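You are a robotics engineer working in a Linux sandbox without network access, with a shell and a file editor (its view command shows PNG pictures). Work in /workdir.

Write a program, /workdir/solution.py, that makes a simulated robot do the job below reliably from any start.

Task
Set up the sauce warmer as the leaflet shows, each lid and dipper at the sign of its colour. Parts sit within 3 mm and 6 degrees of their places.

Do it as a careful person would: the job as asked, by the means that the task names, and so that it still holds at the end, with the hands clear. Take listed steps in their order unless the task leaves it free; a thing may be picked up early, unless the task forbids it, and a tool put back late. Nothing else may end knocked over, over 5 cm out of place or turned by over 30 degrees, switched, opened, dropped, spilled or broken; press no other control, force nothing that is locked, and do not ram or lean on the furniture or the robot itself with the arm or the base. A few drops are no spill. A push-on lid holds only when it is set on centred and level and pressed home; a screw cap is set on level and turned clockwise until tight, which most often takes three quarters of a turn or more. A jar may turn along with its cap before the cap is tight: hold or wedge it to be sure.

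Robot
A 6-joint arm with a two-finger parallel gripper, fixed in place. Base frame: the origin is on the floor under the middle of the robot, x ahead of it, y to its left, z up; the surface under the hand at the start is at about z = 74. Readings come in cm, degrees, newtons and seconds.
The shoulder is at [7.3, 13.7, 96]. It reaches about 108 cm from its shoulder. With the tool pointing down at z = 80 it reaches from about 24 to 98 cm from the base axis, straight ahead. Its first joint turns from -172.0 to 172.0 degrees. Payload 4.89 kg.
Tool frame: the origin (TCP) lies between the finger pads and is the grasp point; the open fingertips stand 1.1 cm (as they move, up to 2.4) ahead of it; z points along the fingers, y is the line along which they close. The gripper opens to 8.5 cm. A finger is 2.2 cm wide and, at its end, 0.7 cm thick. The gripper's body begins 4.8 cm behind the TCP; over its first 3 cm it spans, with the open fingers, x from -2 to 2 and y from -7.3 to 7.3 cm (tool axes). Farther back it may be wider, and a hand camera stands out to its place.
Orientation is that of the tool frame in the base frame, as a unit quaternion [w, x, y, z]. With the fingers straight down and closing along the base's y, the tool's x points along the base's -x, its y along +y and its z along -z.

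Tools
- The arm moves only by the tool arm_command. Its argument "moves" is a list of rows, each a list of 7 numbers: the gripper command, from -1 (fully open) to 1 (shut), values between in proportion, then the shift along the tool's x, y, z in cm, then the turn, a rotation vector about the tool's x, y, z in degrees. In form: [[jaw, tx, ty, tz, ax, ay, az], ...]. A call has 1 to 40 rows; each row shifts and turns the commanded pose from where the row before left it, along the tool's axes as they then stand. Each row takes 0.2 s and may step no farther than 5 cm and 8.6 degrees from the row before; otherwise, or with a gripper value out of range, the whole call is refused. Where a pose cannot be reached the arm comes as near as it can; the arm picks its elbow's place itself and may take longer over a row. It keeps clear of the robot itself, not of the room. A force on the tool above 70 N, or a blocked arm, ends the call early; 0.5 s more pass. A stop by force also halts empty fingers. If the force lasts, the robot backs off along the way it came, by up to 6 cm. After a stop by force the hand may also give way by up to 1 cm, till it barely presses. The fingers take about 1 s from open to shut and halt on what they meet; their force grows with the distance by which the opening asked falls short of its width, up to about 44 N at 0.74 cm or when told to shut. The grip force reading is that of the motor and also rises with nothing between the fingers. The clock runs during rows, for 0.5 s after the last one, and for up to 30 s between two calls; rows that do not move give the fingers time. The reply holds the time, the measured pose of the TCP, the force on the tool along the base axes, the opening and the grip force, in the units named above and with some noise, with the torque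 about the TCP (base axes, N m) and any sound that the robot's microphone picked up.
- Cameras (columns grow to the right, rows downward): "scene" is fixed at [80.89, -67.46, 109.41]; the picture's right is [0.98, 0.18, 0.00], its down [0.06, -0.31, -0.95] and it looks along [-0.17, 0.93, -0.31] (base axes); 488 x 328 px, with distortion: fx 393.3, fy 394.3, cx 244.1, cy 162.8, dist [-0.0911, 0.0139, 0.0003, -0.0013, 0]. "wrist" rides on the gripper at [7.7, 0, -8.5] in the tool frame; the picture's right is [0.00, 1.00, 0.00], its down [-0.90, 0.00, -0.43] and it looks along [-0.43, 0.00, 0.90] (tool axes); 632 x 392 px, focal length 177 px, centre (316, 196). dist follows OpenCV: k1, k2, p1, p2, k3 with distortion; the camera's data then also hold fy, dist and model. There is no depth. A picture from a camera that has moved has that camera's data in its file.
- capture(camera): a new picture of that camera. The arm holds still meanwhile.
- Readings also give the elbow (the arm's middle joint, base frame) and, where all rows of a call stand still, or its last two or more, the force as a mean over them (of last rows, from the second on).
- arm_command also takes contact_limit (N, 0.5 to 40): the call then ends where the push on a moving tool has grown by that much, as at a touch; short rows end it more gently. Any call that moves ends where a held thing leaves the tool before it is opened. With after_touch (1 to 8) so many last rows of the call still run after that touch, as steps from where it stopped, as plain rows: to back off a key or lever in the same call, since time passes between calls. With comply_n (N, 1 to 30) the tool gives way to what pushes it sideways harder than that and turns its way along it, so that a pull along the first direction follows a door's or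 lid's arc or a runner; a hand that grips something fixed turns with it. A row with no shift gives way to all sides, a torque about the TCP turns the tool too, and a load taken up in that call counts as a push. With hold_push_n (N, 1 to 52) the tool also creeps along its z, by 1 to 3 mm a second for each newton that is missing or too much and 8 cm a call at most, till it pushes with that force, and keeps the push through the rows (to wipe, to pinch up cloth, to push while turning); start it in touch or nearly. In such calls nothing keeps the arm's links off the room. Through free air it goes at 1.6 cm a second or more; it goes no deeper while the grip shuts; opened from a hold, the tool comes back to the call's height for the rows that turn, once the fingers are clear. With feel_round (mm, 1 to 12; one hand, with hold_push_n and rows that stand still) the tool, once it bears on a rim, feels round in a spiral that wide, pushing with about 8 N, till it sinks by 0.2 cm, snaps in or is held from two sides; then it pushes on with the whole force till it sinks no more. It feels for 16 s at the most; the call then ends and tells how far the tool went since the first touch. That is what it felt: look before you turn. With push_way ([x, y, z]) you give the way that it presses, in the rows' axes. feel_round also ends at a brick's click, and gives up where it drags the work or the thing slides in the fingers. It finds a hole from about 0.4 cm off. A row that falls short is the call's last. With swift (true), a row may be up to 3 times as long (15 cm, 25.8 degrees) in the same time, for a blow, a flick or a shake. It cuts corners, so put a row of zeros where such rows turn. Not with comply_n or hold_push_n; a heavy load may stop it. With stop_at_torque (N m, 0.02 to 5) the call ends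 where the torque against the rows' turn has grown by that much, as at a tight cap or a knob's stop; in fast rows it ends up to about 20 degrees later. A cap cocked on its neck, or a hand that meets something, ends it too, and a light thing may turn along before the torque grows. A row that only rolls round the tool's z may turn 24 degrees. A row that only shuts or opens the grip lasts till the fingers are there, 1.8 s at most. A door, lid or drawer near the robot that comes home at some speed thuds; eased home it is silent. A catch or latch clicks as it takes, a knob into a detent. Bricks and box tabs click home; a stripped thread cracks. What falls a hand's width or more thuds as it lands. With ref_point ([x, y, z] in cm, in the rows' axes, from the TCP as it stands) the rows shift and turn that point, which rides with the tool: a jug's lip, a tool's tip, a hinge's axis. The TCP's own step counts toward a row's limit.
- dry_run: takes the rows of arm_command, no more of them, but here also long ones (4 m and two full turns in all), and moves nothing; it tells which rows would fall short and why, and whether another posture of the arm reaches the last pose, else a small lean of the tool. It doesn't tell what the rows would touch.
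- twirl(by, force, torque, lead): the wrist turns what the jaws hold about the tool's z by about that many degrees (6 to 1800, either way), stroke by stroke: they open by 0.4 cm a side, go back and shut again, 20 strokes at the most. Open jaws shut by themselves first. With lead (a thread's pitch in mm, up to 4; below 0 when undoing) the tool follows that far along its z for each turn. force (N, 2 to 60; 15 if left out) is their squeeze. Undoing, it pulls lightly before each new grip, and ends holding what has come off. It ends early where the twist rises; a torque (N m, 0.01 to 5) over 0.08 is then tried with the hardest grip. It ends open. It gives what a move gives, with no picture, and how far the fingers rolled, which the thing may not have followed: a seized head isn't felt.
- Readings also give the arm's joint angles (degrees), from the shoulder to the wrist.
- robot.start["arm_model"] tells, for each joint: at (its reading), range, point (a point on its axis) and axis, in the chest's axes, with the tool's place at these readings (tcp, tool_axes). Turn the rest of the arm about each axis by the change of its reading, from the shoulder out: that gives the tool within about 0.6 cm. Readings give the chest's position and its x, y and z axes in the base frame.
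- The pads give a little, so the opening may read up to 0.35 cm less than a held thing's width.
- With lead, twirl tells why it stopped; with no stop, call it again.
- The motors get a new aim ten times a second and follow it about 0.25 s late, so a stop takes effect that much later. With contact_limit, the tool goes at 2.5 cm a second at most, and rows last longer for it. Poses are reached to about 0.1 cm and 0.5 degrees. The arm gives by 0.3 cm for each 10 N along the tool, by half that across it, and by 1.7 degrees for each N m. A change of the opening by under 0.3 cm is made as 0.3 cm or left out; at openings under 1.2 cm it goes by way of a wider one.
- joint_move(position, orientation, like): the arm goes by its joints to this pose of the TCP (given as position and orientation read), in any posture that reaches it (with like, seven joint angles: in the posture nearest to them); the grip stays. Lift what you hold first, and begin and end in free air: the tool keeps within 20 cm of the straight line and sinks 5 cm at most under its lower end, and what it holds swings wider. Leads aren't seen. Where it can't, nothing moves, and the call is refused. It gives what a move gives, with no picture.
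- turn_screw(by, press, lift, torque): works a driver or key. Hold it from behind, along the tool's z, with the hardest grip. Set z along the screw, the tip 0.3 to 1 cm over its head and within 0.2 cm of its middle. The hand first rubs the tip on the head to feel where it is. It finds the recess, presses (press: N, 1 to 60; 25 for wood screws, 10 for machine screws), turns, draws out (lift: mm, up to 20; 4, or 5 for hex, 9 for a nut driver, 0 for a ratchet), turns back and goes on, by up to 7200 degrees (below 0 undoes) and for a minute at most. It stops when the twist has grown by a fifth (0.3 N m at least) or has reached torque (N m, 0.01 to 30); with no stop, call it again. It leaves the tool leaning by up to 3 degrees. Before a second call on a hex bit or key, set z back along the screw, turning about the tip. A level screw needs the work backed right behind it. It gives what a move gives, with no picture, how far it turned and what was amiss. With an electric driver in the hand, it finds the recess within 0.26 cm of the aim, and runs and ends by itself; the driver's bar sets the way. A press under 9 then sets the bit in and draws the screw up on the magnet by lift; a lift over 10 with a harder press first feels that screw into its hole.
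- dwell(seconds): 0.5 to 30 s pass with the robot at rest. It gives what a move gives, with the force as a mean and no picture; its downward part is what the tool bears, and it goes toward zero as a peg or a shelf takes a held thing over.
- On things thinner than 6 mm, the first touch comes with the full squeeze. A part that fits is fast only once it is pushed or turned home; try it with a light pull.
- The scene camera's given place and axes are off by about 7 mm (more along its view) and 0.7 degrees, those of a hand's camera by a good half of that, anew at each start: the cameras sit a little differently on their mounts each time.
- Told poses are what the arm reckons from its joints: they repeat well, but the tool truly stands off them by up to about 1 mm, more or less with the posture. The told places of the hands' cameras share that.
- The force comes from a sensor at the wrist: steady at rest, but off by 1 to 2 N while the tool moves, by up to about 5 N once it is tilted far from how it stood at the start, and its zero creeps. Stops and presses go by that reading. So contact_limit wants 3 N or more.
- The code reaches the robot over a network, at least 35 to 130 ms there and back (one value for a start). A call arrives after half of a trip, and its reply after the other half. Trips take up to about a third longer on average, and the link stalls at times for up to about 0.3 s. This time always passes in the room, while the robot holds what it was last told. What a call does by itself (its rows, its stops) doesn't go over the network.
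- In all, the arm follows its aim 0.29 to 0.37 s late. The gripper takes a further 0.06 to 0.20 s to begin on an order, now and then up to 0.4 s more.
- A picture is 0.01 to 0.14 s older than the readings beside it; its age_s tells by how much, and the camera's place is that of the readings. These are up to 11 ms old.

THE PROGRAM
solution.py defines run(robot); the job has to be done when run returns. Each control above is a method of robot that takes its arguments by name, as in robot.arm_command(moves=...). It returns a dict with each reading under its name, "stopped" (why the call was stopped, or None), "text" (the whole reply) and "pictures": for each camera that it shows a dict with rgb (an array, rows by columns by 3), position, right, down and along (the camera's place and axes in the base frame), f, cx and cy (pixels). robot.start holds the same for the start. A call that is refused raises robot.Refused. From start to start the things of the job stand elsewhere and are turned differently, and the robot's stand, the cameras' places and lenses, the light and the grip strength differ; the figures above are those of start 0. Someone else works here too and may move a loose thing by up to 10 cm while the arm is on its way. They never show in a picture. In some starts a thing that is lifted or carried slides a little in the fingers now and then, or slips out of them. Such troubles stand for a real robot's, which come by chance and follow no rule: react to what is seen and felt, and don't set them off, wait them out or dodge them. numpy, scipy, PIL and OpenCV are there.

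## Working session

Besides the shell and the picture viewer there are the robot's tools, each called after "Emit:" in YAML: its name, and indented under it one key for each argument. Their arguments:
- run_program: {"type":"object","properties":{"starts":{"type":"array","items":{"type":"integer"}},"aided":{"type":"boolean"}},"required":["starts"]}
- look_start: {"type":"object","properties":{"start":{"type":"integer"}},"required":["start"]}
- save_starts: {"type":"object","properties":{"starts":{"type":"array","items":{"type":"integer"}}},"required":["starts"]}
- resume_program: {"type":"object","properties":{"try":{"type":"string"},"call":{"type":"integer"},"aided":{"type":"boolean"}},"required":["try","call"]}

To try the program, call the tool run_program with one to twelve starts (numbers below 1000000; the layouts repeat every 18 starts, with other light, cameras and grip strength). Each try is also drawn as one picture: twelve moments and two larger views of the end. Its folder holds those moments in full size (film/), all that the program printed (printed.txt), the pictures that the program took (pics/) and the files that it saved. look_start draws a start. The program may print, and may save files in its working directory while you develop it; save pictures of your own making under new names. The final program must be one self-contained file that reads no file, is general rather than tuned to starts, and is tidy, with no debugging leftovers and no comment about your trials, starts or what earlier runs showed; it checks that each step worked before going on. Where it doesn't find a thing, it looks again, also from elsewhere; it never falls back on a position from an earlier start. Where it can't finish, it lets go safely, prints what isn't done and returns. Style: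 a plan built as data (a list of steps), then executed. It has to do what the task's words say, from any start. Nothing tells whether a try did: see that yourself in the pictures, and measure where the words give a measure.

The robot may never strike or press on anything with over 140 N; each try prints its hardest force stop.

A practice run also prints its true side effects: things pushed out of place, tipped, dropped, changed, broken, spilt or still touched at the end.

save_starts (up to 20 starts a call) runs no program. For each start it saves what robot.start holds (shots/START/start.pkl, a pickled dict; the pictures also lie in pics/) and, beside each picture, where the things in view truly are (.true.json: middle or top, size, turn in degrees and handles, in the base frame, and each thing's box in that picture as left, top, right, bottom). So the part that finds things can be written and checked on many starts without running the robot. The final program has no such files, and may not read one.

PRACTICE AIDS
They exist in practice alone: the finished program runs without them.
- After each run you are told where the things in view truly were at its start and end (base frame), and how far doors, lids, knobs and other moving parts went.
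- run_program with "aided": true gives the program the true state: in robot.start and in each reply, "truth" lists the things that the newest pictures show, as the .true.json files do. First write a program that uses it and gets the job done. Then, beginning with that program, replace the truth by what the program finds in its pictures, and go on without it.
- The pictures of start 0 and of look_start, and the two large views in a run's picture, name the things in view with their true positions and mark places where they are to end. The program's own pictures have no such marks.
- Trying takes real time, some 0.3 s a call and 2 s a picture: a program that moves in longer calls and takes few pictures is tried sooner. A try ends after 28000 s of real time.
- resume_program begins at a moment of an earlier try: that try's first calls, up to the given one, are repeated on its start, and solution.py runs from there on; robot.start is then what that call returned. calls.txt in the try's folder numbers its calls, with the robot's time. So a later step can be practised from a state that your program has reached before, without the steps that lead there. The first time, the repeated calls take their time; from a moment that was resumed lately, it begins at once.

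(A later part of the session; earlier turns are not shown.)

```bash
cd /workdir && cat src/c_gripper.py src/d_vision.py
```

```text
# ----------------------------------------------------------------------------------- gripper

FULL_OPENING = 8.5
CAMERA_IN_TOOL = shift(7.65, 0, -8.6) @ spin(-25.46 * Y) @ spin(90 * Z)


def fingertip(opening):
    """How far ahead of the TCP the fingertips stand."""
    return np.sqrt(5.715 ** 2 - (opening / 2 - 0.6) ** 2) - 3.265


def finger_blocks(opening):
    """The fingers, their links and the palm as convex blocks: (outline in y and z, half of x)."""
    y, z = opening / 2, fingertip(opening)
    elbow = (6.4 + 0.17 * y, -6.0 - 0.7 * y)
    right = [([(y, z), (y + 0.75, z), (y + 0.75, z - 3.8), (y, z - 3.8)], 1.1),
             ([(y + 0.7, z - 0.6), (y + 1.4, z - 0.8), (y + 1.45, z - 4.4), (y + 0.7, z - 4.4)], 1.0),
             ([(y + 0.1, z - 3.9), (y + 1.5, z - 3.8), (y + 1.5, z - 5.0), (1.9, -8.6), (0.6, -7.8),
               (y + 0.1, z - 4.6)], 1.95),
             ([(y + 1.4, z - 4.2), (y + 3.0, z - 4.2), (y + 3.45, z - 4.8), elbow,
               (elbow[0] - 0.6, elbow[1] - 1.2), (3.0, -9.8), (y + 1.4, z - 5.4)], 1.4)]
    left = [([(-a, b) for a, b in outline], half) for outline, half in right]
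    palm = [(1.6, -4.9), (3.0, -6.0), (4.3, -9.0), (3.8, -10.5)]
    return right + left + [(palm + [(-a, b) for a, b in palm[::-1]], 1.9)]


@functools.cache
def hand_shape(opening):
    """The gripper roughly, for what it hides from its own camera."""
    tip = fingertip(opening)
    return blocks((0, 0, 3.9, 13, -10, -4.9),
                  *[(0, y, 2.2, 1.4, tip - 4, tip) for y in either_way(opening / 2 + 0.7)],
                  *[(0, y, 3.9, 3.3, -5, tip - 3.9) for y in either_way(opening / 2 + 1.7)])


@functools.cache
def hand_balls(opening):
    """Small balls all over the gripper, its camera and the wrist: rows of x, y, z and radius."""
    balls = []
    for outline, half in finger_blocks(opening):
        fine = half < 1.2
        step, radius = (0.55, 0.0) if fine else (1.2, 0.2)
        rim = np.vstack([np.vstack([a, spaced(a, b, step)])
                         for a, b in itertools.pairwise(outline + outline[:1])])
        sides = np.linspace(-half, half, 3)
        balls += [(x, y, z, radius) for x in sides for y, z in rim]
        balls += [(x, *np.mean(outline, axis=0), radius) for x in sides]
    balls += [(0, 0, z, 4.0) for z in (-14, -17, -20)] + [(x, y, -11, 0.8) for x, y, _ in 3.2 * ring(12)]
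    balls += [(-4.3, y, z, 1.3) for y in (-0.9, 0.9) for z in (-9.6, -11.4)]
    balls += [(8.4, 0, -10.2, 2.1), (6.5, 0, -11.5, 1.5), (4.5, 0, -12.5, 1.5)]
    return np.array(balls)


# ------------------------------------------------------------------------------------ vision

HUES = {"red": (3, 13), "green": (118, 30), "yellow": (45, 7), "wood": (39, 7)}    # middle, half range


def ramp(values, zero, one):
    return np.clip((values - zero) / (one - zero), 0, 1)


def hue_fit(hue, colour, leeway=0):
    middle, half = HUES[colour]
    return ramp(abs(wrapped(hue - middle)) - half - leeway, 5, 0)


def sample(image, pixels):
    """Interpolated values of an image at an array of pixels of shape (n, m, 2)."""
    if not pixels.size:
        return np.zeros(pixels.shape[:2] + image.shape[2:])
    return cv2.remap(image, pixels.astype(np.float32), None, cv2.INTER_LINEAR,
                     borderMode=cv2.BORDER_REPLICATE)


def grain(tones):
    """The way across a picture's edges, as cosine and sine of twice its angle; both are 0 off the edges."""
    dx, dy = (cv2.Sobel(tones, -1, *order, scale=1 / 8) for order in ((1, 0), (0, 1)))
    xx, yy, xy = (np.einsum("ijk,ijk->ij", a, b) for a, b in ((dx, dx), (dy, dy), (dx, dy)))
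    return (xx - yy) / (xx + yy + 0.003), 2 * xy / (xx + yy + 0.003)


class Mount:
    """How the hand camera truly sits, as a pose in the frame of the camera as it is told."""

    def __init__(self):
        self.pose = np.eye(4)


class View:
    """One picture of the hand camera."""

    def __init__(self, picture, opening, mount):
        self.rgb, self.mount = picture["rgb"], mount
        self.focal, self.centre = picture["f"], np.array([picture["cx"], picture["cy"]]) - 0.5
        self.told = shift(picture["position"])
        axes = np.c_[picture["right"], picture["down"], picture["along"]]
        self.told[:3, :3] = Rotation.from_matrix(axes).as_matrix()
        self.free = self.mask_gripper(opening)
        self.carried = []       # the (shape, pose) in the fingers, which hides things in this view alone

    def mask_gripper(self, opening):
        mask = np.zeros(self.rgb.shape[:2], np.uint8)
        to_camera = inverse(CAMERA_IN_TOOL @ self.mount.pose)
        for outline, half in finger_blocks(opening):
            corners = moved(to_camera, [(x, y, z) for y, z in outline for x in (-half, half)])
            pixels = corners[:, :2] / np.maximum(corners[:, 2:], 0.5) * self.focal + self.centre
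            cv2.fillConvexPoly(mask, cv2.convexHull(np.int32(pixels.round())), 1)
        mask[[0, -1]] = mask[:, [0, -1]] = 1
        return ndimage.distance_transform_edt(mask == 0).astype(np.float32)

    @property
    def camera(self):
        return self.told @ self.mount.pose

    @property
    def eye(self):
        return self.camera[:3, 3]

    def tones(self):
        """The picture, smoothed, with edges in shade about as strong as edges in light."""
        smooth = cv2.GaussianBlur(self.rgb.astype(np.float32), (0, 0), 0.55)
        return np.log(smooth + 0.25 * np.median(smooth))

    @property
    def hsv(self):
        """Hue, saturation and brightness, without the cast that shows on the grey gripper."""
        gripper = self.rgb[ndimage.binary_erosion(self.free == 0, iterations=8)].mean(0)
        balanced = np.float32(self.rgb * (gripper[1] / gripper / 255))
        return cv2.cvtColor(cv2.GaussianBlur(balanced, (0, 0), 0.7), cv2.COLOR_RGB2HSV)

    def colours(self):
        """For each colour, how well each pixel fits it."""
        hue, strength, light = cv2.split(self.hsv)

        def hued(colour, *strengths):
            return hue_fit(hue, colour) * ramp(strength, *strengths) * ramp(light, 0.06, 0.12)
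        grey = ramp(strength, 0.27, 0.17)
        return {"red": hued("red", 0.42, 0.55), "green": hued("green", 0.22, 0.35),
                "yellow": hued("yellow", 0.52, 0.64), "wood": hued("wood", 0.18, 0.26),
                "grey": grey, "white": grey * ramp(light / np.median(light), 0.9, 1.25)}

    def tinge(self, colour):
        """How well each pixel fits a colour that may be washed out by gloss."""
        hue, strength, _ = cv2.split(self.hsv)
        return hue_fit(hue, colour, leeway=7) * ramp(strength, 0.12, 0.22)

    def project(self, points):
        """Pixels and depths of points."""
        local = moved(inverse(self.camera), points)
        depth = np.maximum(local[..., 2], 0.01)
        return local[..., :2] / depth[..., None] * self.focal + self.centre, depth

    def directions(self, points, tangents):
        """The pixels of edge points, and the ways along and across their edges in the picture."""
        pixels = self.project(points)[0]
        along = unit(self.project(points + 0.05 * tangents)[0] - pixels)
        return pixels, along, np.c_[-along[:, 1], along[:, 0]]

    def shows(self, pixels, margin=0):
        """Which pixels lie in the picture and off the gripper."""
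        column = np.clip(pixels[..., 0].round(), 0, self.free.shape[1] - 1).astype(int)
        row = np.clip(pixels[..., 1].round(), 0, self.free.shape[0] - 1).astype(int)
        return self.free[row, column] > margin

    def sees(self, points, bodies):
        """Which points are in the picture and not behind any of the (shape, pose) bodies."""
        seen, eye = self.shows(self.project(points)[0]), self.eye
        ways = unit(points - eye)
        for shape, pose in [*bodies, *self.carried]:
            to_body = moved(pose, shape.middle) - eye
            near = seen & (norm(np.cross(ways, to_body)) < shape.radius)
            if near.any():
                to_shape = inverse(pose)
                seen[near] = ~shape.hides(moved(to_shape, points[near]), moved(to_shape, eye))
        return seen

    def edges_of(self, shape, pose, others):
        """The visible edge points of a shape and their tangents, in the shape's frame."""
        points, tangents = shape.edges_from(moved(inverse(pose), self.eye))
        placed, turned = moved(pose, points), tangents @ pose[:3, :3].T
        pixels, _, across = self.directions(placed, turned)
        keep = norm(np.cross(unit(placed - self.eye), turned)) > 0.25
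        keep &= self.shows(pixels + 3 * across) & self.shows(pixels - 3 * across)
        keep[keep] = self.sees(placed[keep], [(shape, pose), *others])
        _, apart = np.unique(pixels[keep] // 1.5 @ (1, 1000), return_index=True)
        return points[keep][apart], tangents[keep][apart]

    def measure(self, points, tangents, reach):
        """Looks across modelled edges for the picture's edges, as far as reach pixels.

        Gives for each point the offset found in pixels, how clear the edge is (0 to 1), and how
        fast the point's pixel crosses the edge when the point shifts along the base axes.
        """
        (pixels, along, across), depth = self.directions(points, tangents), self.project(points)[1]
        steps = np.arange(-round(2 * reach) - 2, round(2 * reach) + 3) / 2
        lines = pixels[:, None] + steps[:, None] * across[:, None]
        before, middle, after = (sample(self.tones, lines + side * along[:, None])
                                 for side in (-1.2, 0, 1.2))
        profile = (before + middle + after) / 3
        slope = norm(profile[:, 2:] - profile[:, :-2])
        drift = norm(after - before)[:, 1:-1] / 2.4
        steps = steps[1:-1]
        peak = (slope[:, 1:-1] >= slope[:, 2:]) & (slope[:, 1:-1] > slope[:, :-2])
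        clear = ramp(slope, 0.02, 0.1) * ramp(drift / (slope + 1e-6), 0.55, 0.25)
        merit = peak * (clear * np.sqrt(slope) * np.exp(-(steps / reach) ** 2))[:, 1:-1]
        rows, best = np.arange(len(points)), merit.argmax(1) + 1
        a, b, c = (slope[rows, best + k] for k in (-1, 0, 1))
        offset = steps[best] + 0.25 * np.clip((a - c) / np.minimum(a - 2 * b + c, -1e-9), -1, 1)
        rate = np.c_[across * self.focal, -(across * (pixels - self.centre)).sum(1)] / depth[:, None]
        return offset, clear[rows, best] * (merit.max(1) > 0), rate @ self.camera[:3, :3].T


def edge_equations(view, pose, pivot, edges, reach):
    """Weighted equations for a small shift and turn of a shape about a point of its own, from one view."""
    points = moved(pose, edges[0])
    offset, clear, rate = view.measure(points, edges[1] @ pose[:3, :3].T, reach)
    weight = np.sqrt(clear / (1 + (offset / (0.4 * reach)) ** 2))
    rate = rate * weight[:, None]
    arms = points - moved(pose, pivot)
    return np.c_[rate, np.radians(np.cross(arms, rate))], offset * weight, points
```

```bash
cd /workdir && cat src/e_search.py
```

```text
SURE = 0.33         # from this support on, a thing counts as found


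def fit(shape, pose, views, others, give, reaches, axes=np.eye(3), pivot=None):
    """The pose near the given one at which the shape's edges meet those of the pictures.

    give tells how far it may be expected to shift along the axes and to turn about them, round
    the pivot or else its middle.
    """
    pivot = shape.middle if pivot is None else pivot
    frame = np.kron(np.eye(2), axes)
    stiffness = frame @ np.diag(1 / np.square(give, dtype=float)) @ frame.T
    total = np.zeros(6)
    for reach in reaches:
        edges = [view.edges_of(shape, pose, others) for view in views]
        for _ in range(3):
            matrix, vector = stiffness.copy(), -stiffness @ total
            for view, seen in zip(views, edges):
                if len(seen[0]):
                    rows, offsets, _ = edge_equations(view, pose, pivot, seen, reach)
                    matrix += rows.T @ rows / reach
                    vector += rows.T @ offsets / reach
            step = np.linalg.solve(matrix, vector)
            total += step
            pose = nudged(pose, step[:3], step[3:], moved(pose, pivot))
    return pose


@dataclass(frozen=True)
class Match:
    """How well pictures bear out a shape at a pose: its edges and its colours, each from 0 to 1."""
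    pose: np.ndarray
    edges: float
    colours: float
    shown: float        # how much of it the pictures would show, all added up

    @property
    def support(self):
        return self.edges * self.colours

    @property
    def merit(self):
        return self.support * self.shown ** 0.2


def match(shape, pose, views, others=()):
    met, count, agreed = 0.0, 0, collections.defaultdict(list)
    for view in views:
        points, tangents = view.edges_of(shape, pose, others)
        if len(points):
            offset, clear, _ = view.measure(moved(pose, points), tangents @ pose[:3, :3].T, 1.5)
            met += (clear * ramp(abs(offset), 1.4, 0.6)).sum()
            count += len(points)
        for colour, patch in shape.colours_at(pose).items():
            patch = patch[view.sees(patch, others)]
            if len(patch):
                agreed[colour] += list(sample(view.colours[colour], view.project(patch)[0][None])[0])
    coloured = min((np.mean(values) for values in agreed.values()), default=1.0)
    return Match(pose, met / (count + 10), ramp(coloured, 0.15, 0.65), count / len(shape.points))


def fitted(shape, guess, views, others, give, reaches=(4, 3, 2, 1.5, 1.2)):
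    return match(shape, fit(shape, guess, views, others, give, reaches), views, others)


class Glance:
    """A view of a part in the fingers. Its methods take and give the part's pose in the tool's frame.

    One view tells little about distance. But between the pads a part all but only slides straight
    up or down, under its weight or a push, and turns about the closing line.
    """

    def __init__(self, shape, view, tool, others):
        self.shape, self.view, self.tool, self.others = shape, view, tool, others
        self.plumb = spin(np.degrees(np.arctan2(-tool[2, 0], -tool[2, 2])) * Y)[:3, :3]     # its z is down
        self.tinge = view.tinge(shape.dyed[0]) if shape.dyed else None

    def match(self, held):
        return match(self.shape, self.tool @ held, [self.view], self.others)

    def fit(self, held, give, reaches=(2, 1.5, 1.2)):
        return inverse(self.tool) @ fit(self.shape, self.tool @ held, [self.view], self.others, give, reaches,
                                        self.tool[:3, :3] @ self.plumb, inverse(held)[:3, 3])

    def cover(self, held):
        """The pixels that the part's dyed block would cover, each as a vote by its colour.

        A face that is seen at a flat angle is a mirror: it need not show the colour at all.
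        """
        if not self.shape.dyed:
            return np.zeros(1)
        colour, middle, half = self.shape.dyed
        view, pose, votes = self.view, self.tool @ held @ shift(middle), []
        eye, corners = moved(inverse(pose), view.eye), half * [*itertools.product((-1, 1), repeat=3)]
        for axis in np.flatnonzero(abs(eye) > half):
            pixels, _ = view.project(moved(pose, corners[corners[:, axis] * eye[axis] > 0]))
            face = np.zeros(view.free.shape, np.uint8)
            face = cv2.fillConvexPoly(face, cv2.convexHull(np.int32(16 * pixels)), 1, shift=4) * view.free > 0
            squarely = ramp((abs(eye) - half)[axis] / norm(eye), 0.2, 0.5)
            votes.append(view.colours[colour][face] - squarely * (1 - self.tinge[face]))
        return 1.4 * np.concatenate(votes)

    def doubt(self, offsets, turn):
        """How much better than no slide a slide has to explain the pictures."""
        return 0.03 + 0.04 * np.hypot(norm(offsets @ self.plumb / (0.1, 0.3, 0.5)), turn / 5) ** 0.7

    def slides(self, held):
        """A few poses after a slide that is large enough to show plainly, all with strong edges."""
        view, pose = self.view, self.tool @ held
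        outline, tangents = view.edges_of(self.shape, pose, self.others)
        if not len(outline):
            return []
        some = slice(None, None, len(outline) // 60 + 1)
        outline, tangents = outline[some], tangents[some]
        before, _, across = view.directions(moved(pose, outline), tangents @ pose[:3, :3].T)
        grid = np.mgrid[-0.18:0.19:0.06, 0:1, -1.2:2.31:0.07][:, :, 0].T @ self.plumb.T
        offsets, angles, merits = grid.reshape(-1, 3), np.arange(-24, 24.1, 0.5), []
        for angle in angles:
            pixels, _ = view.project(moved(self.tool, moved(spin(angle * Y) @ held, outline) + offsets[:, None]))
            slope = norm(sample(view.tones, pixels + across / 2) - sample(view.tones, pixels - across / 2))
            merits.append(np.where(view.shows(pixels), np.tanh(slope / 0.1), 0.3).mean(1) - self.doubt(offsets, angle))
        merits = np.reshape(merits, (-1, *grid.shape[:2]))
        peaks = np.where(merits == ndimage.maximum_filter(merits, (11, 7, 13)), merits, -1).ravel()
        guesses = [shift(offsets[index % len(offsets)]) @ spin(angles[index // len(offsets)] * Y) @ held
                   for index in np.argsort(-peaks)[:4]]
        return [slid for slid in (self.fit(guess, (0.02, 0.05, 0.07, 1, 1.5, 1)) for guess in guesses)
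                if abs(((view.project(moved(self.tool @ slid, outline))[0] - before) * across).sum(1)).max() > 1.8]


def likeliest_hold(held, slides, glances):
    """Of a part's pose in the hand, give or take a pixel, and some after slides, the one best borne out."""
    def merit(options):
        return np.mean([glance.match(option).edges + glance.cover(option).sum() / area
                        for glance, option in zip(glances, options)])

    def merit_of_slide(slid):
        slide = slid @ inverse(held)
        return merit([slid] * len(glances)) - 1.5 * glances[0].doubt(slide[:3, 3], norm(spin_of(slide)))
    area = max(len(glances[0].cover(held)), 300)
    still = merit([glance.fit(held, (0.02, 0.02, 0.04, 0.3, 0.4, 0.3), [1.2]) for glance in glances])
    return max([slid for slid in slides if merit_of_slide(slid) > still], key=merit_of_slide, default=held)


def calibrate(mount, shape, pose, views):
    """Finds how the camera sits on the hand from views of one level shape; gives the shape's pose."""
    stiffness = np.diag(1 / np.square([3, 3, 3, 0.001, 0.001, 10] + [0.5] * 6))
    for reach in (7, 6, 5, 4, 3, 2, 1.5, 1.2, 1.2):
        edges = [view.edges_of(shape, pose, ()) for view in views]
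        for _ in range(4):
            matrix, vector = stiffness.copy(), np.zeros(12)
            for view, seen in zip(views, edges):
                rows, offsets, points = edge_equations(view, pose, shape.middle, seen, reach)
                axes, rate = view.camera[:3, :3], rows[:, :3]
                rows = np.c_[rows, -rate @ axes, -np.radians(np.cross(points - view.eye, rate)) @ axes]
                matrix += rows.T @ rows
                vector += rows.T @ offsets
            step = np.linalg.solve(matrix, vector)
            pose = nudged(pose, step[:3], step[3:6], moved(pose, shape.middle))
            mount.pose = mount.pose @ shift(step[6:9]) @ spin(step[9:])
    return pose


class Sweep:
    """Level slices through a region, each holding the edges and colours that views see there.

    Only what truly lies in a slice falls on the same cells from all views, so sliding a shape's
    level edges over the slices finds it without a first guess.
    """

    def __init__(self, views, frame, low, high, cell=0.25):
        self.views, self.frame, self.cell = views, frame, cell
        x, y = np.meshgrid(*[np.arange(a, b, cell) for a, b in zip(low, high)])
        self.grid, self.slices = np.dstack([x, y, 0 * x]), {}

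    def slice(self, level):
        if level not in self.slices:
            points = np.float32(moved(self.frame, self.grid + 2 * level * self.cell * Z))
            sums, weights = {}, 0.03
            for view in self.views:
                pixels, _ = view.project(points)
                ways = points - view.eye
                nearness = 120 * self.cell * ways[..., 2] / (ways ** 2).sum(-1)
                weight = np.float32(view.shows(pixels, 4) * np.square(nearness ** 2))
                layers = {name: sample(image, pixels) for name, image in view.colours.items()}
                layers["cos"], layers["sin"] = grain(sample(view.tones, pixels))
                for name, layer in layers.items():
                    sums[name] = sums.get(name, 0) + layer * weight
                weights += weight
            self.slices[level] = {name: cv2.GaussianBlur(layer / weights, (0, 0), 0.6)
                                  for name, layer in sums.items()}
        return self.slices[level]

    def gather(self, name, points, weights, window):
        """For each cell of a window, the weighted mean of a layer at points laid out from it."""
        (top, bottom), (left, right) = window
        total = np.zeros((bottom - top, right - left), np.float32)
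        cells = np.rint(points / self.cell / (1, 1, 2)).astype(int)
        for (x, y, level), weight in zip(cells.tolist(), weights.tolist()):
            row, column = max(top + y, 0), max(left + x, 0)
            part = self.slice(level)[name][row:max(bottom + y, 0), column:max(right + x, 0)]
            if part.size:
                covered = total[row - top - y:, column - left - x:][:len(part), :part.shape[1]]
                cv2.scaleAdd(part, weight, covered, covered)
        return total / len(points)

    def score(self, shape, lie, allowed):
        """The score at each allowed cell for a shape that lies in a given way over it."""
        whole = [(0, size) for size in allowed.shape]
        score = allowed * np.min([self.gather(colour, patch, np.ones(len(patch)), whole)
                                  for colour, patch in shape.colours_at(lie).items()], axis=0)
        score *= score > 0.2
        if score.any():
            window = [(cells.min(), cells.max() + 1) for cells in np.nonzero(score)]
            eye = moved(inverse(lie), 500 * Z)
            points, tangents = shape.edges_from(eye)
            tangents = tangents @ lie[:3, :3].T
            keep = np.flatnonzero((abs(tangents[:, 2]) < 0.7) & ~shape.hides(points, eye))
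            keep = keep[::len(keep) // 200 + 1]
            points, doubled = moved(lie, points[keep]), 2 * np.arctan2(tangents[keep, 1], tangents[keep, 0])
            score[tuple(slice(*span) for span in window)] *= (
                0.15 - self.gather("cos", points, np.cos(doubled), window)
                - self.gather("sin", points, np.sin(doubled), window))
        return score

    def guesses(self, shape, lies, count, taken=()):
        """The likeliest poses of a shape whose middle is not over a (shape, pose) body in taken."""
        allowed = np.ones(self.grid.shape[:2], bool)
        for body, pose in taken:
            local = moved(inverse(pose) @ self.frame, self.grid)
            if abs(pose[2, 2]) > 0.7:
                allowed &= ((local < body.bounds[0]) | (local > body.bounds[1]))[..., :2].any(-1)
        best, which = np.zeros(allowed.shape, np.float32), np.zeros(allowed.shape, int)
        for index, lie in enumerate(lies):
            score = self.score(shape, lie, allowed)
            which[score > best] = index
            best = np.maximum(best, score)
        rows, columns = np.nonzero((best == ndimage.maximum_filter(best, 7)) & (best > 0.04))
        around = cv2.dilate(best, np.uint8(abs(np.hypot(*np.mgrid[-5:6, -5:6]) - 4.5) < 0.6))
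        order = np.argsort((0.85 * around - best)[rows, columns])[:count]       # peaks before ridges
        return [self.frame @ shift(self.grid[row, column]) @ lies[which[row, column]]
                for row, column in zip(rows[order], columns[order])]

    def spots(self, colour):
        """The points at which several views agree on seeing a colour, the surest first."""
        ballots = [np.float32((view.free > 0) * (1.5 * view.colours[colour] - 0.5)) for view in self.views]
        points = [moved(self.frame, self.grid + z * Z) for z in np.arange(-1.5, 20, 2 * self.cell)]
        votes = ndimage.gaussian_filter([sum(sample(ballot, view.project(level)[0])
                                             for ballot, view in zip(ballots, self.views)) for level in points], 1)
        lumps, count = ndimage.label(votes > np.maximum(1.1, 0.8 * ndimage.maximum_filter(votes, (7, 15, 15))))
        order = np.argsort(-ndimage.maximum(votes, lumps, np.arange(1, count + 1))) + 1 if count else []
        return [moved(self.frame, self.grid[0, 0] + (0, 0, -1.5) + self.cell * np.array([column, row, 2 * level]))
                for level, row, column in ndimage.center_of_mass(votes, lumps, order)]


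def poses_about(shape, spot, views, count=8):
    """The likeliest poses, turned any way, of a shape whose dyed block lies at a spot."""
    centre, some = shape.dyed[1], slice(None, None, len(shape.points) // 70 + 1)
    arms, tangents = shape.points[some] - centre, shape.tangents[some]
    step = 40 / norm(arms).max()
    turns = Rotation.from_euler("ZXZ", [
        (yaw, tilt, roll - yaw) for tilt in np.arange(step / 2, 180, step) for roll in range(0, 360, 30)
        for yaw in np.arange(0, 360, step / np.sin(np.radians(tilt)))], degrees=True).as_matrix()
    scores = np.where((turns[:, 2] @ arms.T).min(1) + spot[2] > TABLE_HEIGHT - 1, 0, -np.inf)
    for view in sorted(views, key=lambda view: norm(view.eye - spot))[:5]:
        cos, sin = (cv2.GaussianBlur(layer * (view.free > 3), (0, 0), 1.2) for layer in grain(view.tones))
        for batch in np.array_split(np.flatnonzero(np.isfinite(scores)), 30):
            pixels, ahead = (view.project(spot + points @ turns[batch].swapaxes(1, 2))[0]
                             for points in (arms, arms + 0.05 * tangents))
            x, y = np.moveaxis(unit(ahead - pixels), -1, 0)
            scores[batch] += (sample(cos, pixels) * (y * y - x * x) - sample(sin, pixels) * 2 * x * y).sum(1)
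    for _ in range(count):
        pose = shift(spot)
        pose[:3, :3] = turns[scores.argmax()]
        scores[norm(arms[::8] @ (turns - pose[:3, :3]).swapaxes(1, 2)).max(1) < 1.5] = -np.inf
        yield pose @ shift(-centre)


def ways_to_lie(kind, turn, height):
    """Poses of a part at rest, headed every way, with its coloured spot over the origin."""
    shape, pose = kind.shape, spin(turn)
    spot = next(iter(shape.colours_at(pose).values())).mean(0)
    points = moved(pose, shape.outline)
    pose = shift(-spot[0], -spot[1], height - points[:, 2].min()) @ pose
    upright = abs(pose[2, 2]) > 0.999
    if kind.symmetry == 0:
        turns = [0] if upright else np.arange(0, 360, 30 if pose[2, 2] > 0.9 else 15)
    else:
        step = min(15, 40 / norm((points - spot)[:, :2]).max())
        turns = np.arange(0, 360 / kind.symmetry if upright else 360, max(step, 3))
    return [spin(angle * Z) @ pose for angle in turns]


def overlaps(shape, pose, others, taken, depth=0.25):
    """Whether a shape reaches into one of the other (shape, pose) bodies, or lies within a taken one."""
    def inside(point, body):
        return (np.minimum(point - body.bounds[0], body.bounds[1] - point) > -0.3).all()
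    return (any(body.distance(moved(inverse(at) @ pose, shape.outline), 0).min() < -depth for body, at in others)
            or any(inside(moved(inverse(at) @ pose, shape.middle), body) for body, at in taken))


def is_sound(shape, found, others, taken):
    return found.support > SURE and found.shown > 0.3 and not overlaps(shape, found.pose, others, taken, depth=0.4)


def fit_at_rest(kind, guess, sweep, others, give):
    """The match of a part that may be shifted and turned by give.

    If it all but stands upright, it does; and so for standing on the board or the table.
    """
    shape, views = kind.shape, sweep.views
    found = fitted(shape, guess, views, others, give)
    tilt = swing(found.pose[:3, 2], Z)
    if norm(tilt) > 14:
        return found
    upright = nudged(found.pose, turn=tilt, about=moved(found.pose, shape.middle))
    for floor in sweep.frame[2, 3] - np.array([0, BOARD_THICKNESS]):
        if abs(upright[2, 3] - floor) < 0.4:
            upright[2, 3], give = floor, (*give[:2], 0.01)
    level = fitted(shape, upright, views, others, (*give[:3], 0.01, 0.01, 8), (3, 2, 1.5, 1.2))
    leans = kind.tumbles and np.radians(norm(tilt)) * shape.radius > 0.35 and found.support > level.support + 0.05
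    return found if leans else level


def search(sweep, kind, rests, count, others, taken, along=()):
    """The matches of up to count parts of a kind that lie in one of the rests, the best first.

    The other bodies may hide a part, as may those along with it, whose poses are in its frame and
    which keep it from tilting.
    """
    shape, tilt, candidates, found = kind.shape, 0.5 if along else 8, [], []
    for turn, heights in rests:
        lies = [lie for height in heights for lie in ways_to_lie(kind, turn, height)]
        for guess in sweep.guesses(shape, lies, count + 2, taken):
            if not overlaps(shape, guess, others, taken, depth=0.25 * len(heights)):
                hiding = [*others, *((body, guess @ at) for body, at in along)]
                candidates.append(fit_at_rest(kind, guess, sweep, hiding, (1, 1, 0.2 * len(heights), tilt, tilt, 8)))
    for candidate in sorted(candidates, key=lambda candidate: -candidate.support):
        chosen = [(shape, other.pose) for other in found]
        if len(found) < count and is_sound(shape, candidate, [*others, *chosen], [*taken, *chosen]):
            found.append(candidate)
    return found


PLAIN = 0.08        # a face without a mark has less contrast than this


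def right_way_up(shape, pose, views):
    """The pose of a part, turned over if need be so that it has its mark where the views show one."""
    if not shape.mark:
        return pose
    points, facing = shape.mark

    def contrast(pose):
        at, way = moved(pose, points), pose[:3, :3] @ facing
        seen = [sample(view.tones, view.project(at)[0][None])[0].std(0).sum() for view in views
                if unit(view.eye - at.mean(0)) @ way >= 0.3 * norm(way)]
        return np.median(seen) if seen else PLAIN
    return max(pose, pose @ nudged(shift(shape.middle), turn=180 * Y) @ shift(-shape.middle), key=contrast)
```

```bash
cd /workdir && cat src/f_arm.py src/p_plan.py src/r_run.py
```

```text
# --------------------------------------------------------------------------------------- arm

class Trouble(Exception):
    """Something did not go as planned; the step may be tried again."""

    weight = 1      # it uses up so many of the step's attempts


class Gone(Trouble):
    """A long search for a thing was in vain."""

    weight = 6


class BadHold(Trouble):
    """The part in the hand has to be put down and taken anew."""


class Missing(Trouble):
    """Things are not where they were thought to be."""

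    def __init__(self, things, reason=None):
        super().__init__(reason or "not where it was: " + ", ".join(thing.kind.name for thing in things))
        self.things = things


def tool_pose(position, yaw, lean=(0, 0, 0)):
    """The tool pointing down, its camera behind it as seen along yaw, then leaned by a turn."""
    return shift(position) @ spin(lean) @ spin(yaw * Z) @ spin(180 * Y)


def yaw_and_lean(pose):
    lean = swing(-Z, pose[:3, 2])
    return heading(spin(-lean) @ pose @ spin(-180 * Y)), lean


def line(start, goal, step=3.0):
    """Poses along a straight move, a step apart at most."""
    offset, turn = goal[:3, 3] - start[:3, 3], spin_of(goal @ inverse(start))
    count = int(max(norm(offset) / step, norm(turn) / min(8.0, 4 * step))) + 1
    return [nudged(start, offset * k / count, turn * k / count) for k in range(1, count + 1)]


class Links:
    """The arm's inverse kinematics in the posture it starts in: elbow up, wrist outward."""

    MAST = (-5.0, -14.0)        # stands on the pedestal, behind the arm
    # for angles of the first joint, how far the upper arm can lean back before it nears the mast
    LEAN_BACK = (-5, 20, 30, 42, 72, 100, 115), (50, 37, 23, 16, 14.5, 5, 0)

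    def __init__(self, start):
        model = start["arm_model"]
        point, axis = np.array(model["point"]) + start["chest position"], np.array(model["axis"])
        sideways, tcp = axis[1], np.add(model["tcp"], start["chest position"])

        def in_plane(vector):
            return norm(vector - sideways * (vector @ sideways))
        self.shoulder = point[0]
        self.upper, self.fore = in_plane(point[3] - point[1]), in_plane(point[4] - point[3])
        self.offset = (point[5] - point[0]) @ sideways
        self.hand = (tcp - point[5]) @ axis[6]
        self.knuckle = in_plane(tcp - self.hand * axis[6] - point[5])

    def solve(self, pose):
        """For a tool pose: room left to the arm's limits, last joint angle, points along the arm."""
        along = pose[:3, 2]
        wrist = pose[:3, 3] - self.hand * along - self.shoulder
        turn = np.arctan2(wrist[1], wrist[0]) - np.arcsin(min(1, self.offset / np.hypot(*wrist[:2])))
        out, sideways = np.array([np.cos(turn), np.sin(turn), 0]), np.array([-np.sin(turn), np.cos(turn), 0])
        back = unit(cross(sideways, along))
        joint = wrist + self.knuckle * back
        forearm_end = joint - self.offset * sideways
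        span = norm(forearm_end)
        roll = np.degrees(np.arctan2(cross(back, pose[:3, 0]) @ along, back @ pose[:3, 0]))
        foot = (self.upper ** 2 - self.fore ** 2 + span ** 2) / (2 * span)
        elbow = unit(forearm_end) * foot + cross(unit(forearm_end), sideways) * np.sqrt(
            max(self.upper ** 2 - foot ** 2, 0))
        points = self.shoulder + [wrist, (wrist + joint) / 2, joint, (joint + forearm_end) / 2,
                                  *(forearm_end + np.outer(np.arange(6) / 5, elbow - forearm_end))]
        lean_back = np.degrees(np.arctan2(-elbow @ out, elbow[2]))
        room = min(self.upper + self.fore - 1.0 - span, span - 15.0, forearm_end @ out - 5.0,
                   (168 - abs(roll)) / 3, (60 - abs(angle_between(sideways, along) - 90)) / 3,
                   norm(points[:8, :2] - self.MAST).min() - 12.0,
                   (np.interp(np.degrees(turn), *self.LEAN_BACK) - lean_back) / 2)
        return room, roll, points


class Arm:
    """The robot's controls in terms of poses, and its latest readings."""

    def __init__(self, robot):
        self.robot, self.links, self.mount = robot, Links(robot.start), Mount()
        self.jaw = -1.0
        self.note(robot.start)

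    def note(self, reply):
        w, x, y, z = reply["orientation"]
        self.pose = shift(reply["position"])
        self.pose[:3, :3] = Rotation.from_quat([x, y, z, w]).as_matrix()
        self.opening, self.force = reply["gripper_width"], np.array(reply["ft_force"])
        self.stopped = reply["stopped"] or ("out of reach" if "out of reach" in reply["text"] else None)

    def rows(self, poses):
        steps = [inverse(a) @ b for a, b in itertools.pairwise([self.pose, *poses])]
        return [[self.jaw, *step[:3, 3].tolist(), *spin_of(step).tolist()] for step in steps]

    def can_follow(self, route, then):
        """Whether the arm can go along a route, and then on to up to ten poses."""
        some = route[::-(len(route) // 30 + 1)][::-1]
        return "fall short" not in self.robot.dry_run(moves=self.rows([*some, *then]))["text"]

    def follow(self, poses, **options):
        """Goes through poses that lie a row apart. Tells whether it got through without a stop."""
        rows = self.rows(poses)
        for start in range(0, len(rows), 40):
            self.note(self.robot.arm_command(moves=rows[start:start + 40], **options))
            if self.stopped:
                return False
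        return True

    def glide(self, *legs, **options):
        """Goes straight from goal to goal, each given with its step. Tells whether it got through."""
        poses = [self.pose]
        for goal, step in legs:
            poses += [*line(poses[-1], goal, step), goal]
        return self.follow(poses[1:], **options)

    def settle(self, goal, points):
        """Goes to a pose near by, again and again till some points of the tool are well in line."""
        for _ in range(4):
            if norm((moved(self.pose, points) - moved(goal, points)) * (1, 1, 0.3)).max() < 0.06:
                break
            if not self.glide((goal, 0.5)):
                raise Trouble(f"the arm was stopped: {self.stopped}")

    def set_opening(self, opening):
        self.jaw = float(np.clip(1 - 2 * opening / FULL_OPENING, -1, 1))
        self.follow([self.pose, self.pose])

    def look(self):
        picture = self.robot.capture(camera="wrist")["pictures"]["wrist"]
        return View(picture, self.opening, self.mount)


# -------------------------------------------------------------------------------------- plan

@dataclass(frozen=True, eq=False)
class Step:
    """One part to put in its place, given in the frame of the warmer's base."""
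    name: str
    kind: str
    place: np.ndarray
    onto: tuple = ()        # the steps whose parts carry this one; without any, the base does
    over: tuple = ()        # other steps whose parts it covers


def make_plan():
    """The leaflet's steps. Seen from the signs, its colours run yellow, green, red."""
    places = (("left", -PITCH, "yellow"), ("middle", 0, "green"), ("right", PITCH, "red"))
    plate_top = DECK + PANEL_HEIGHT + PLATE_THICKNESS
    pot_top = plate_top + RIM_THICKNESS
    return [
        *(Step(f"{side} candle", "candle", shift(x, CANDLE_Y, DECK)) for side, x, _ in places),
        Step("left panel", "panel", shift(-PANEL_X, CANDLE_Y, DECK)),
        Step("right panel", "panel", shift(PANEL_X, CANDLE_Y, DECK)),
        Step("top plate", "plate", shift(0, CANDLE_Y, DECK + PANEL_HEIGHT), ("left panel", "right panel"),
             tuple(f"{side} candle" for side, _, _ in places)),
        *(Step(f"{side} pot", "pot", shift(x, CANDLE_Y, pot_top - POT_HEIGHT), ("top plate",))
          for side, x, _ in places),
        *(Step(f"{colour} lid", f"{colour} lid", shift(x, CANDLE_Y, pot_top - LID_PLUG), (f"{side} pot",))
          for side, x, colour in places),
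        *(Step(f"{colour} dipper", f"{colour} dipper", shift(x, DIPPER_Y, DECK)) for _, x, colour in places),
        *(Step(f"{colour} sign", f"{colour} sign", shift(x, SIGN_Y, DECK)) for _, x, colour in places)]


def run(robot):
    plan = make_plan()
    worker = Worker(robot, plan)
    try:
        worker.scout.find_all(collections.Counter(step.kind for step in plan))
        worker.build()
    except (Trouble, robot.Refused) as error:
        print("giving up:", error)
    worker.withdraw()
    undone = [step.name for step in worker.undone()]
    print("not done: " + ", ".join(undone) if undone else "the warmer is set up")
```

```bash
cd /workdir && cat src/g_world.py
```

```text
# ---------------------------------------------------------------------------------- planning

AMPLE = 3.0         # clearances beyond this are not told apart
BACK_OFF = 6.0      # from here, along its axis, the tool goes straight in to a grasp
HOVER = 1.0         # a part is lined up this far over the mouth of its seat
TOUCH = 0.4         # the fingertips feel their way down from this high
LINK_RADIUS = 6.0
AWKWARD = 4.5       # from this cost of a transfer on, a detour is worth a thought
REGRASP = 1.2       # the cost of putting a part down and taking it anew


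@dataclass(eq=False)
class Thing:
    kind: Kind
    pose: np.ndarray
    place: np.ndarray = None        # where it sits in the frame of the warmer's base, once it does
    lost: bool = False              # it is no longer at its pose

    @property
    def middle(self):
        return moved(self.pose, self.kind.shape.middle)


@dataclass(frozen=True, eq=False)
class Transfer:
    """A part's pose and its goal, each turned as suits the grasp."""
    cost: float
    thing: Thing
    grasp: Grasp
    source: np.ndarray
    goal: np.ndarray


def raised(pose, by):
    return shift(0, 0, by) @ pose


def way_in(pose, grasp):
    """The corners of the tool's way to a grasp of a part at a pose."""
    tool = pose @ grasp.first
    beside = tool @ shift(grasp.sidle, 0, 0)
    return [beside @ shift(0, 0, -BACK_OFF), beside, tool]


def lowest(shape, pose):
    return moved(pose, shape.outline)[:, 2].min()


def way_out(shape, pose, grasp):
    """The corners of the tool's way as it lifts a part."""
    if grasp.wedging:
        return [*(pose @ tool for tool in grasp.wedging[1:]), raised(pose @ grasp.tool, 5)]
    arc = [nudged(pose, turn=k / 6 * swing(pose[:3, 2], Z)) for k in range(1, 7) if grasp.rearing]
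    arc = [raised(stage, lowest(shape, pose) + 0.2 - lowest(shape, stage)) @ grasp.tool for stage in arc]
    return arc + [raised(arc[-1] if arc else pose @ grasp.tool, by) for by in (2, 4)]


def tipped(shape, rest, grasp):
    """The pose from which a part sinks into a rest: just over it and, if the hand would lie too flat, tipped up."""
    lean = swing((rest @ grasp.tool)[:3, 2], -Z)
    turn = unit(lean) * min(norm(lean) - 45, 50) * (norm(lean) > 65)
    pose = nudged(rest, turn=turn, about=moved(rest, shape.middle))
    return raised(pose, lowest(shape, rest) + 2 * TOUCH - lowest(shape, pose))


def clearance(balls, bodies):
    """The least distance from balls (rows of x, y, z, radius) to (shape, pose) bodies."""
    least = AMPLE
    low, high = (balls[:, :3] - balls[:, 3:]).min(0), (balls[:, :3] + balls[:, 3:]).max(0)
    for shape, pose in bodies:
        middle = moved(pose, shape.middle)
        if norm(middle - np.clip(middle, low, high)) < shape.radius + least:
            local = (balls[:, :3] - pose[:3, 3]) @ pose[:3, :3]
            near = np.maximum(shape.bounds[0] - local, local - shape.bounds[1]).max(1) < least + balls[:, 3]
            if near.any():
                least = min(least, (shape.distance(local[near]) - balls[near, 3]).min())
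    return least


def risk(room):
    """The cost of working with some clearance."""
    return 5 * ramp(room, 1.3, 0) ** 2 if room > 0.12 else np.inf


def placed(balls, poses):
    return np.vstack([np.c_[moved(pose, balls[:, :3]), balls[:, 3]] for pose in poses])


class World:
    """What stands where, and the grasps and routes that keep clear of it."""

    def __init__(self, links):
        self.links, self.things, self.stands = links, [], {}
        self.board = shift(0, 0, TABLE_HEIGHT + BOARD_THICKNESS)
        self.furniture = []
        self.load = self.grasp = None       # the thing in the hand, which is not among the things
        self.shunned = []                   # tool poses at which the present step has failed
        self.pedestal = blocks((0, 0, 34, 27, 0, 80), (6, 0, 17, 17, 80, 104))

    def bodies(self, *but):
        return [(thing.kind.shape, thing.pose) for thing in self.things
                if thing not in but and not thing.lost] + [*self.stands.values()]

    def obstacles(self, *but):
        """All that the hand could hit; the robot's own pedestal comes last."""
        return [*self.bodies(*but), *((shape, self.board) for shape in self.furniture),
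                (self.pedestal, np.eye(4))]

    @property
    def carried(self):
        """The shape in the hand and its pose in the tool's frame, if there is one."""
        return self.load and (self.load.kind.shape, inverse(self.grasp.tool))

    def riders(self, thing):
        """The things that go along when one moves."""
        return [other for other in self.things if thing.kind.name == "base" and other.place is not None]

    def relocate(self, thing, pose):
        change = pose @ inverse(thing.pose)
        for other in [thing, *self.riders(thing)]:
            other.pose = change @ other.pose
        if thing.kind.name == "leaflet":
            self.stands[thing] = thing.kind.stand, pose

    def hand_clearance(self, poses, opening, bodies, load=None):
        """The clearance of the hand, of a (shape, pose) load in it and of the arm at tool poses."""
        solved = [self.links.solve(pose) for pose in poses]
        if min(room for room, _, _ in solved) < 0:
            return -1.0
        balls = hand_balls(round(opening, 1))
        if load:
            balls = np.vstack([balls, np.insert(moved(load[1], load[0].outline), 3, 0.1, axis=1)])
        links = np.insert(np.vstack([points for _, _, points in solved]), 3, LINK_RADIUS, axis=1)
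        return min(clearance(placed(balls, poses), bodies), clearance(links, bodies[:-1]))

    def hidden(self, thing, pose, grasp):
        """How much of the lower end of a held part the hand and other things hide from the camera."""
        outline, tool = thing.kind.shape.outline, pose @ grasp.tool
        eye = moved(tool, CAMERA_IN_TOOL[:3, 3])
        points = moved(pose, outline[outline[:, 2] < 3.5][::3])
        hidden = np.zeros(len(points), bool)
        for shape, at in [(hand_shape(grasp.width), tool), *self.bodies(thing)]:
            if norm(moved(at, shape.middle) - pose[:3, 3]) < shape.radius + 15:
                hidden |= shape.hides(moved(inverse(at), points), moved(inverse(at), eye))
        return hidden.mean()

    def cheapest(self, poses, grasp, rate, near, limit):
        """(cost, pose) for the pose of a part at which a grasp is best, or None."""
        roll_now, ranked, best = self.links.solve(near)[1], [], None
        for pose in poses:
            tool = pose @ grasp.tool
            lean = angle_between(tool[:3, 2], -Z)
            room, roll, _ = self.links.solve(tool) if lean < 70 else (0, 0, 0)
            if room > 0:
                failures = sum(np.less(gap(tool, other), (5, 25)).all() for other in self.shunned)
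                ranked.append((lean / 50 + ramp(room, 4, 0) + abs(roll - roll_now) / 500 + failures, pose))
        for cost, pose in sorted(ranked, key=lambda pair: pair[0]):
            if cost >= limit:
                break
            cost += rate(pose)
            if cost < limit:
                limit, best = cost, (cost, pose)
        return best

    def pick_clearance(self, thing, grasp, pose):
        own, (far, beside, tool) = [(thing.kind.shape, pose)], way_in(pose, grasp)
        way = [tool, beside, beside @ shift(0, 0, -2), beside @ shift(0, 0, -4), far]
        balls = hand_balls(round(grasp.opening, 1))
        if (placed(balls, [tool])[:, 2].min() + grasp.grounded < self.board[2, 3] - BOARD_THICKNESS
                or clearance(placed(balls, way), own) < min(0.15, (grasp.opening - grasp.width) / 4)):
            return -1.0
        out, obstacles = way_out(thing.kind.shape, pose, grasp), self.obstacles(thing)
        ways = [*way, self.above(far, far[2, 3] + 4)], [*out, raised(out[-1], 3)]
        return min(self.hand_clearance([raised(tool, TOUCH * grasp.grounded) for tool in tools], opening, obstacles)
                   for tools, opening in zip(ways, (grasp.opening, grasp.width)))

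    def way_up(self, start, pose):
        """The tool's way as it lifts its load from a pose; from under other things, it first draws it aside."""
        shape, bodies = self.load.kind.shape, self.bodies()
        way, balls = way_out(shape, pose, self.grasp), np.insert(moved(pose, shape.outline), 3, 0, axis=1)

        def headroom(offset):
            return min(0.6, clearance(placed(balls, [shift(offset + z * Z) for z in np.arange(2.5, 14, 0.5)]), bodies))

        def room(offset):
            tools = [*line(raised(start, 1), shift(offset + Z) @ start, 1), *(shift(offset) @ tool for tool in way)]
            return min(headroom(offset), 0.1 + self.hand_clearance(tools, self.grasp.width, self.obstacles(),
                                                                   self.carried)) - 0.03 * norm(offset)
        if headroom(0 * X) < 0.4 and not self.grasp.wedging:
            offset = max((far * side for far in (1.5, 3, 5, 8) for side in ring(12)), key=room)
            if room(offset) > headroom(0 * X):
                return [raised(start, 1), shift(offset + Z) @ start, *(shift(offset) @ tool for tool in way)]
        return way

    def place_clearance(self, thing, grasp, goal):
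        tool = raised(goal @ grasp.tool, thing.kind.drop)
        way = [tool @ shift(0, 0, -by) for by in (0, 2, 4, BACK_OFF)] + [raised(tool, by) for by in (2, 5, 9)]
        allowance = 1.0 if thing.kind.drop else 0.0     # these fingertips end just over the plate
        return min(self.hand_clearance(way[:1], grasp.opening, self.obstacles(thing)) * (1 + 5 * allowance),
                   self.hand_clearance(way[1:], grasp.opening, self.obstacles(thing)))

    def best_source(self, thing, grasp, source, near, limit, leeway=0.0):
        if grasp.grounded and not grasp.wedging and abs(source[2, 2]) > 0.5:
            return None
        return self.cheapest(thing.kind.equivalents(source), grasp,
                             lambda pose: risk(self.pick_clearance(thing, grasp, pose) + leeway), near, limit)

    def best_goal(self, thing, grasp, goals, near, limit=np.inf):
        def rate(goal):
            cost = risk(self.place_clearance(thing, grasp, goal))
            return cost if cost > limit else cost + 4 * ramp(
                self.hidden(thing, raised(goal, thing.kind.entry + HOVER / 2), grasp), 0.35, 0.9)
        return self.cheapest(goals, grasp, rate, near, limit)

    def transfer(self, thing, source, goals, near, limit=np.inf, picks=None, makeshifts=False):
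        """The best way to take a part from a pose to one of some others, or None.

        If the grasps that are clear there are known, picks gives the best source for each.
        """
        best = None
        for grasp in sorted(picks or thing.kind.grasps, key=lambda grasp: grasp.cost):
            if not goals or grasp.cost >= limit or grasp.makeshift > makeshifts:
                continue
            pick = picks[grasp] if picks else self.best_source(thing, grasp, source, near, limit - grasp.cost)
            put = pick and self.best_goal(thing, grasp, goals, pick[1] @ grasp.tool, limit - grasp.cost - pick[0])
            if put:
                limit = grasp.cost + pick[0] + put[0]
                best = Transfer(limit, thing, grasp, pick[1], put[1])
        return best

    def free_spots(self, thing):
        """Places on the board with room round them, those in easy reach first."""
        spots, bodies = [], self.bodies(thing)
        for x, y in itertools.product(range(-39, 40, 3), range(-12, 13, 2)):
            spot = self.board @ shift(x, y, 0)
            room = min(10, *(BOARD_SIZE / 2 + 2 - np.abs([x, y])),
                       *(shape.distance(moved(inverse(pose), [spot[:3, 3] + Z]))[0] for shape, pose in bodies))
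            spots.append((abs(norm((spot[:3, 3] - self.links.shoulder)[:2]) - 55) / 8 - room, spot))
        chosen = []
        for _, spot in sorted(spots, key=lambda pair: pair[0]):
            if len(chosen) < 4 and all(gap(spot, other)[0] > 10 for other in chosen):
                chosen.append(spot)
        return chosen

    def resting_poses(self, thing, turn, spot):
        """Poses, headed every way, in which a part can lie at a spot without touching anything."""
        shape, pose = thing.kind.shape, spin(turn)
        pose = shift(-moved(pose, shape.middle) * (1, 1, 0) - lowest(shape, pose) * Z) @ pose
        poses = [spot @ spin(yaw * Z) @ pose for yaw in range(0, 360, 20)]
        return [pose for pose in poses
                if clearance(np.insert(moved(pose, shape.outline), 3, 0, axis=1), self.bodies(thing)) > 1.5
                and (abs(moved(inverse(self.board) @ pose, shape.outline)[:, :2]) < BOARD_SIZE / 2 + 1).all()]

    def stand_up(self, thing, source, spot, near, limit, picks=None):
        """The best transfer that leaves a part upright at a spot, or None."""
        for tilt in thing.kind.steady:
            goals = self.resting_poses(thing, -tilt * Y, spot)
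            if transfer := self.transfer(thing, source, goals, near, limit, picks, makeshifts=True):
                return transfer
        return None

    def lay_down(self, thing, rest, near, limit, picks):
        """The best transfer that leaves a part lying in a rest, or None."""
        best = None
        for grasp, pick in picks.items():
            goal = tipped(thing.kind.shape, rest, grasp)
            if transfer := self.transfer(thing, thing.pose, [goal], near, limit, {grasp: pick}, makeshifts=True):
                best, limit = transfer, transfer.cost
        return best

    def lying_poses(self, thing, spot):
        """Poses in which a fallen part can be laid at a spot; one that can roll stays rolled as it is."""
        turn = max(thing.kind.tumbles[:None if thing.kind.symmetry == 1 else 1],
                   key=lambda turn: spin(turn)[2, :3] @ thing.pose[2, :3])
        return self.resting_poses(thing, turn, spot) if thing.pose[2, 2] < 0.9 else []

    def next_move(self, things, goals, near, leeway=0.0):
        """The transfer of one of some parts to a goal or, if that is awkward, to a free spot; or None.

        There the part is stood up or, if it has fallen, only laid as suits the grasp after that.
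        A way by several moves costs what the worst of them does. With some leeway, the fingers may
        brush other things as they go for the part.
        """
        best, limit, stops = None, np.inf, []
        for thing in things:
            if transfer := self.transfer(thing, thing.pose, goals, near, limit):
                best, limit = transfer, transfer.cost
        for thing in things if limit > AWKWARD else []:
            picks = {grasp: pick for grasp in thing.kind.grasps
                     if (pick := self.best_source(thing, grasp, thing.pose, near, limit, leeway))}
            stops += [(thing, picks, spot) for spot in self.free_spots(thing) if picks]
        for thing, picks, spot in stops:
            if transfer := self.stand_up(thing, thing.pose, spot, near, limit - REGRASP, picks):
                upright = nudged(transfer.goal, turn=swing(transfer.goal[:3, 2], Z))
                then = self.transfer(thing, upright, goals, near)
                cost = max(transfer.cost, then.cost if then else 2 * AWKWARD) + REGRASP
                best, limit = (transfer, cost) if cost < limit else (best, limit)
        for rank, (thing, picks, spot) in enumerate(stops):
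            for rest in self.lying_poses(thing, spot) if limit > 2 * AWKWARD or not rank else []:
                most = limit - 2 * REGRASP
                transfer = self.lay_down(thing, rest, near, most, picks)
                if then := transfer and (self.transfer(thing, rest, goals, near, most)
                                         or self.stand_up(thing, rest, spot, near, most)):
                    best, limit = transfer, max(transfer.cost, then.cost) + 2 * REGRASP
        return best

    def traverse(self, start, goal, bulge):
        """Poses a row apart, on a line or (with a bulge) on an arc round the shoulder.

        The wrist turns the way in which its last joint has room.
        """
        ends = np.array([start[:3, 3], goal[:3, 3]]) - self.links.shoulder
        bearings, radii = np.degrees(np.arctan2(ends[:, 1], ends[:, 0])), norm(ends[:, :2])
        (yaw, lean), (last_yaw, last_lean) = yaw_and_lean(start), yaw_and_lean(goal)
        turn = bearings[1] - bearings[0] - (self.links.solve(goal)[1] - self.links.solve(start)[1])
        turn += wrapped(last_yaw - yaw - turn)
        length = norm(ends[1] - ends[0]) * (1.3 if bulge else 1) + 2 * abs(bulge)
        count = int(max(length / 3.5, (abs(turn) + norm(last_lean - lean)) / 7.5)) + 1
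        poses = []
        for part in np.arange(1, count + 1) / count:
            mix = np.array([1 - part, part])
            radius = mix @ radii + bulge * np.sin(np.pi * part)
            at = moved(spin(mix @ bearings * Z), (radius, 0, mix @ ends[:, 2])) if bulge else mix @ ends
            poses.append(tool_pose(at + self.links.shoulder, yaw + part * turn, mix @ [lean, last_lean]))
        return poses

    def above(self, pose, height):
        """A tool pose straight over one or back along its axis, as near to a height as can be reached."""
        rise = height - pose[2, 3]
        options = (option for by in [rise, *np.arange(rise - 1, 0, -1), 0]
                   for option in (raised(pose, by), pose @ shift(0, 0, by / pose[2, 2])))
        return next((option for option in options if self.links.solve(option)[0] > 0), pose)

    def routes(self, start, goal, opening, bodies, load=None):
        """Lists of poses that lead over everything to a goal; a load stays as low as is safe."""
        margin, floor = (2.0, min(start[2, 3], goal[2, 3])) if load else (2.5, max(start[2, 3], goal[2, 3]))

        def least_height(pose, low):
            return next((height for height in np.arange(low, floor + 38, 1.5) if self.hand_clearance(
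                [self.above(pose, height)], opening, bodies, load) > margin), np.inf)
        for rise, bulge in itertools.product((0, 5, 12, 20), (0, 1, 10, -10)):
            poses = [start, *self.traverse(start, goal, bulge)]
            lows = np.maximum(floor + rise, [start[2, 3], *[0] * (len(poses) - 2), goal[2, 3]])
            least = np.array([*map(least_height, poses, lows)])
            if np.isfinite(least).all():
                apart = abs(np.subtract.outer(*[np.arange(len(poses))] * 2))
                heights = (least - 2.5 * np.maximum(apart - 1, 0)).max(1)
                heights = np.minimum(np.maximum.accumulate(heights), np.maximum.accumulate(heights[::-1])[::-1])
                across = [*map(self.above, poses, heights)]
                across[1:] = [pose for a, b in itertools.pairwise(across) for pose in line(a, b, 4.6)]
                if all(self.hand_clearance(across[k:k + 4], opening, bodies, load) > 0.7 * margin
                       for k in range(0, len(across), 4)):
                    yield [*line(start, across[0]), *across, *line(across[-1], goal), goal]
```

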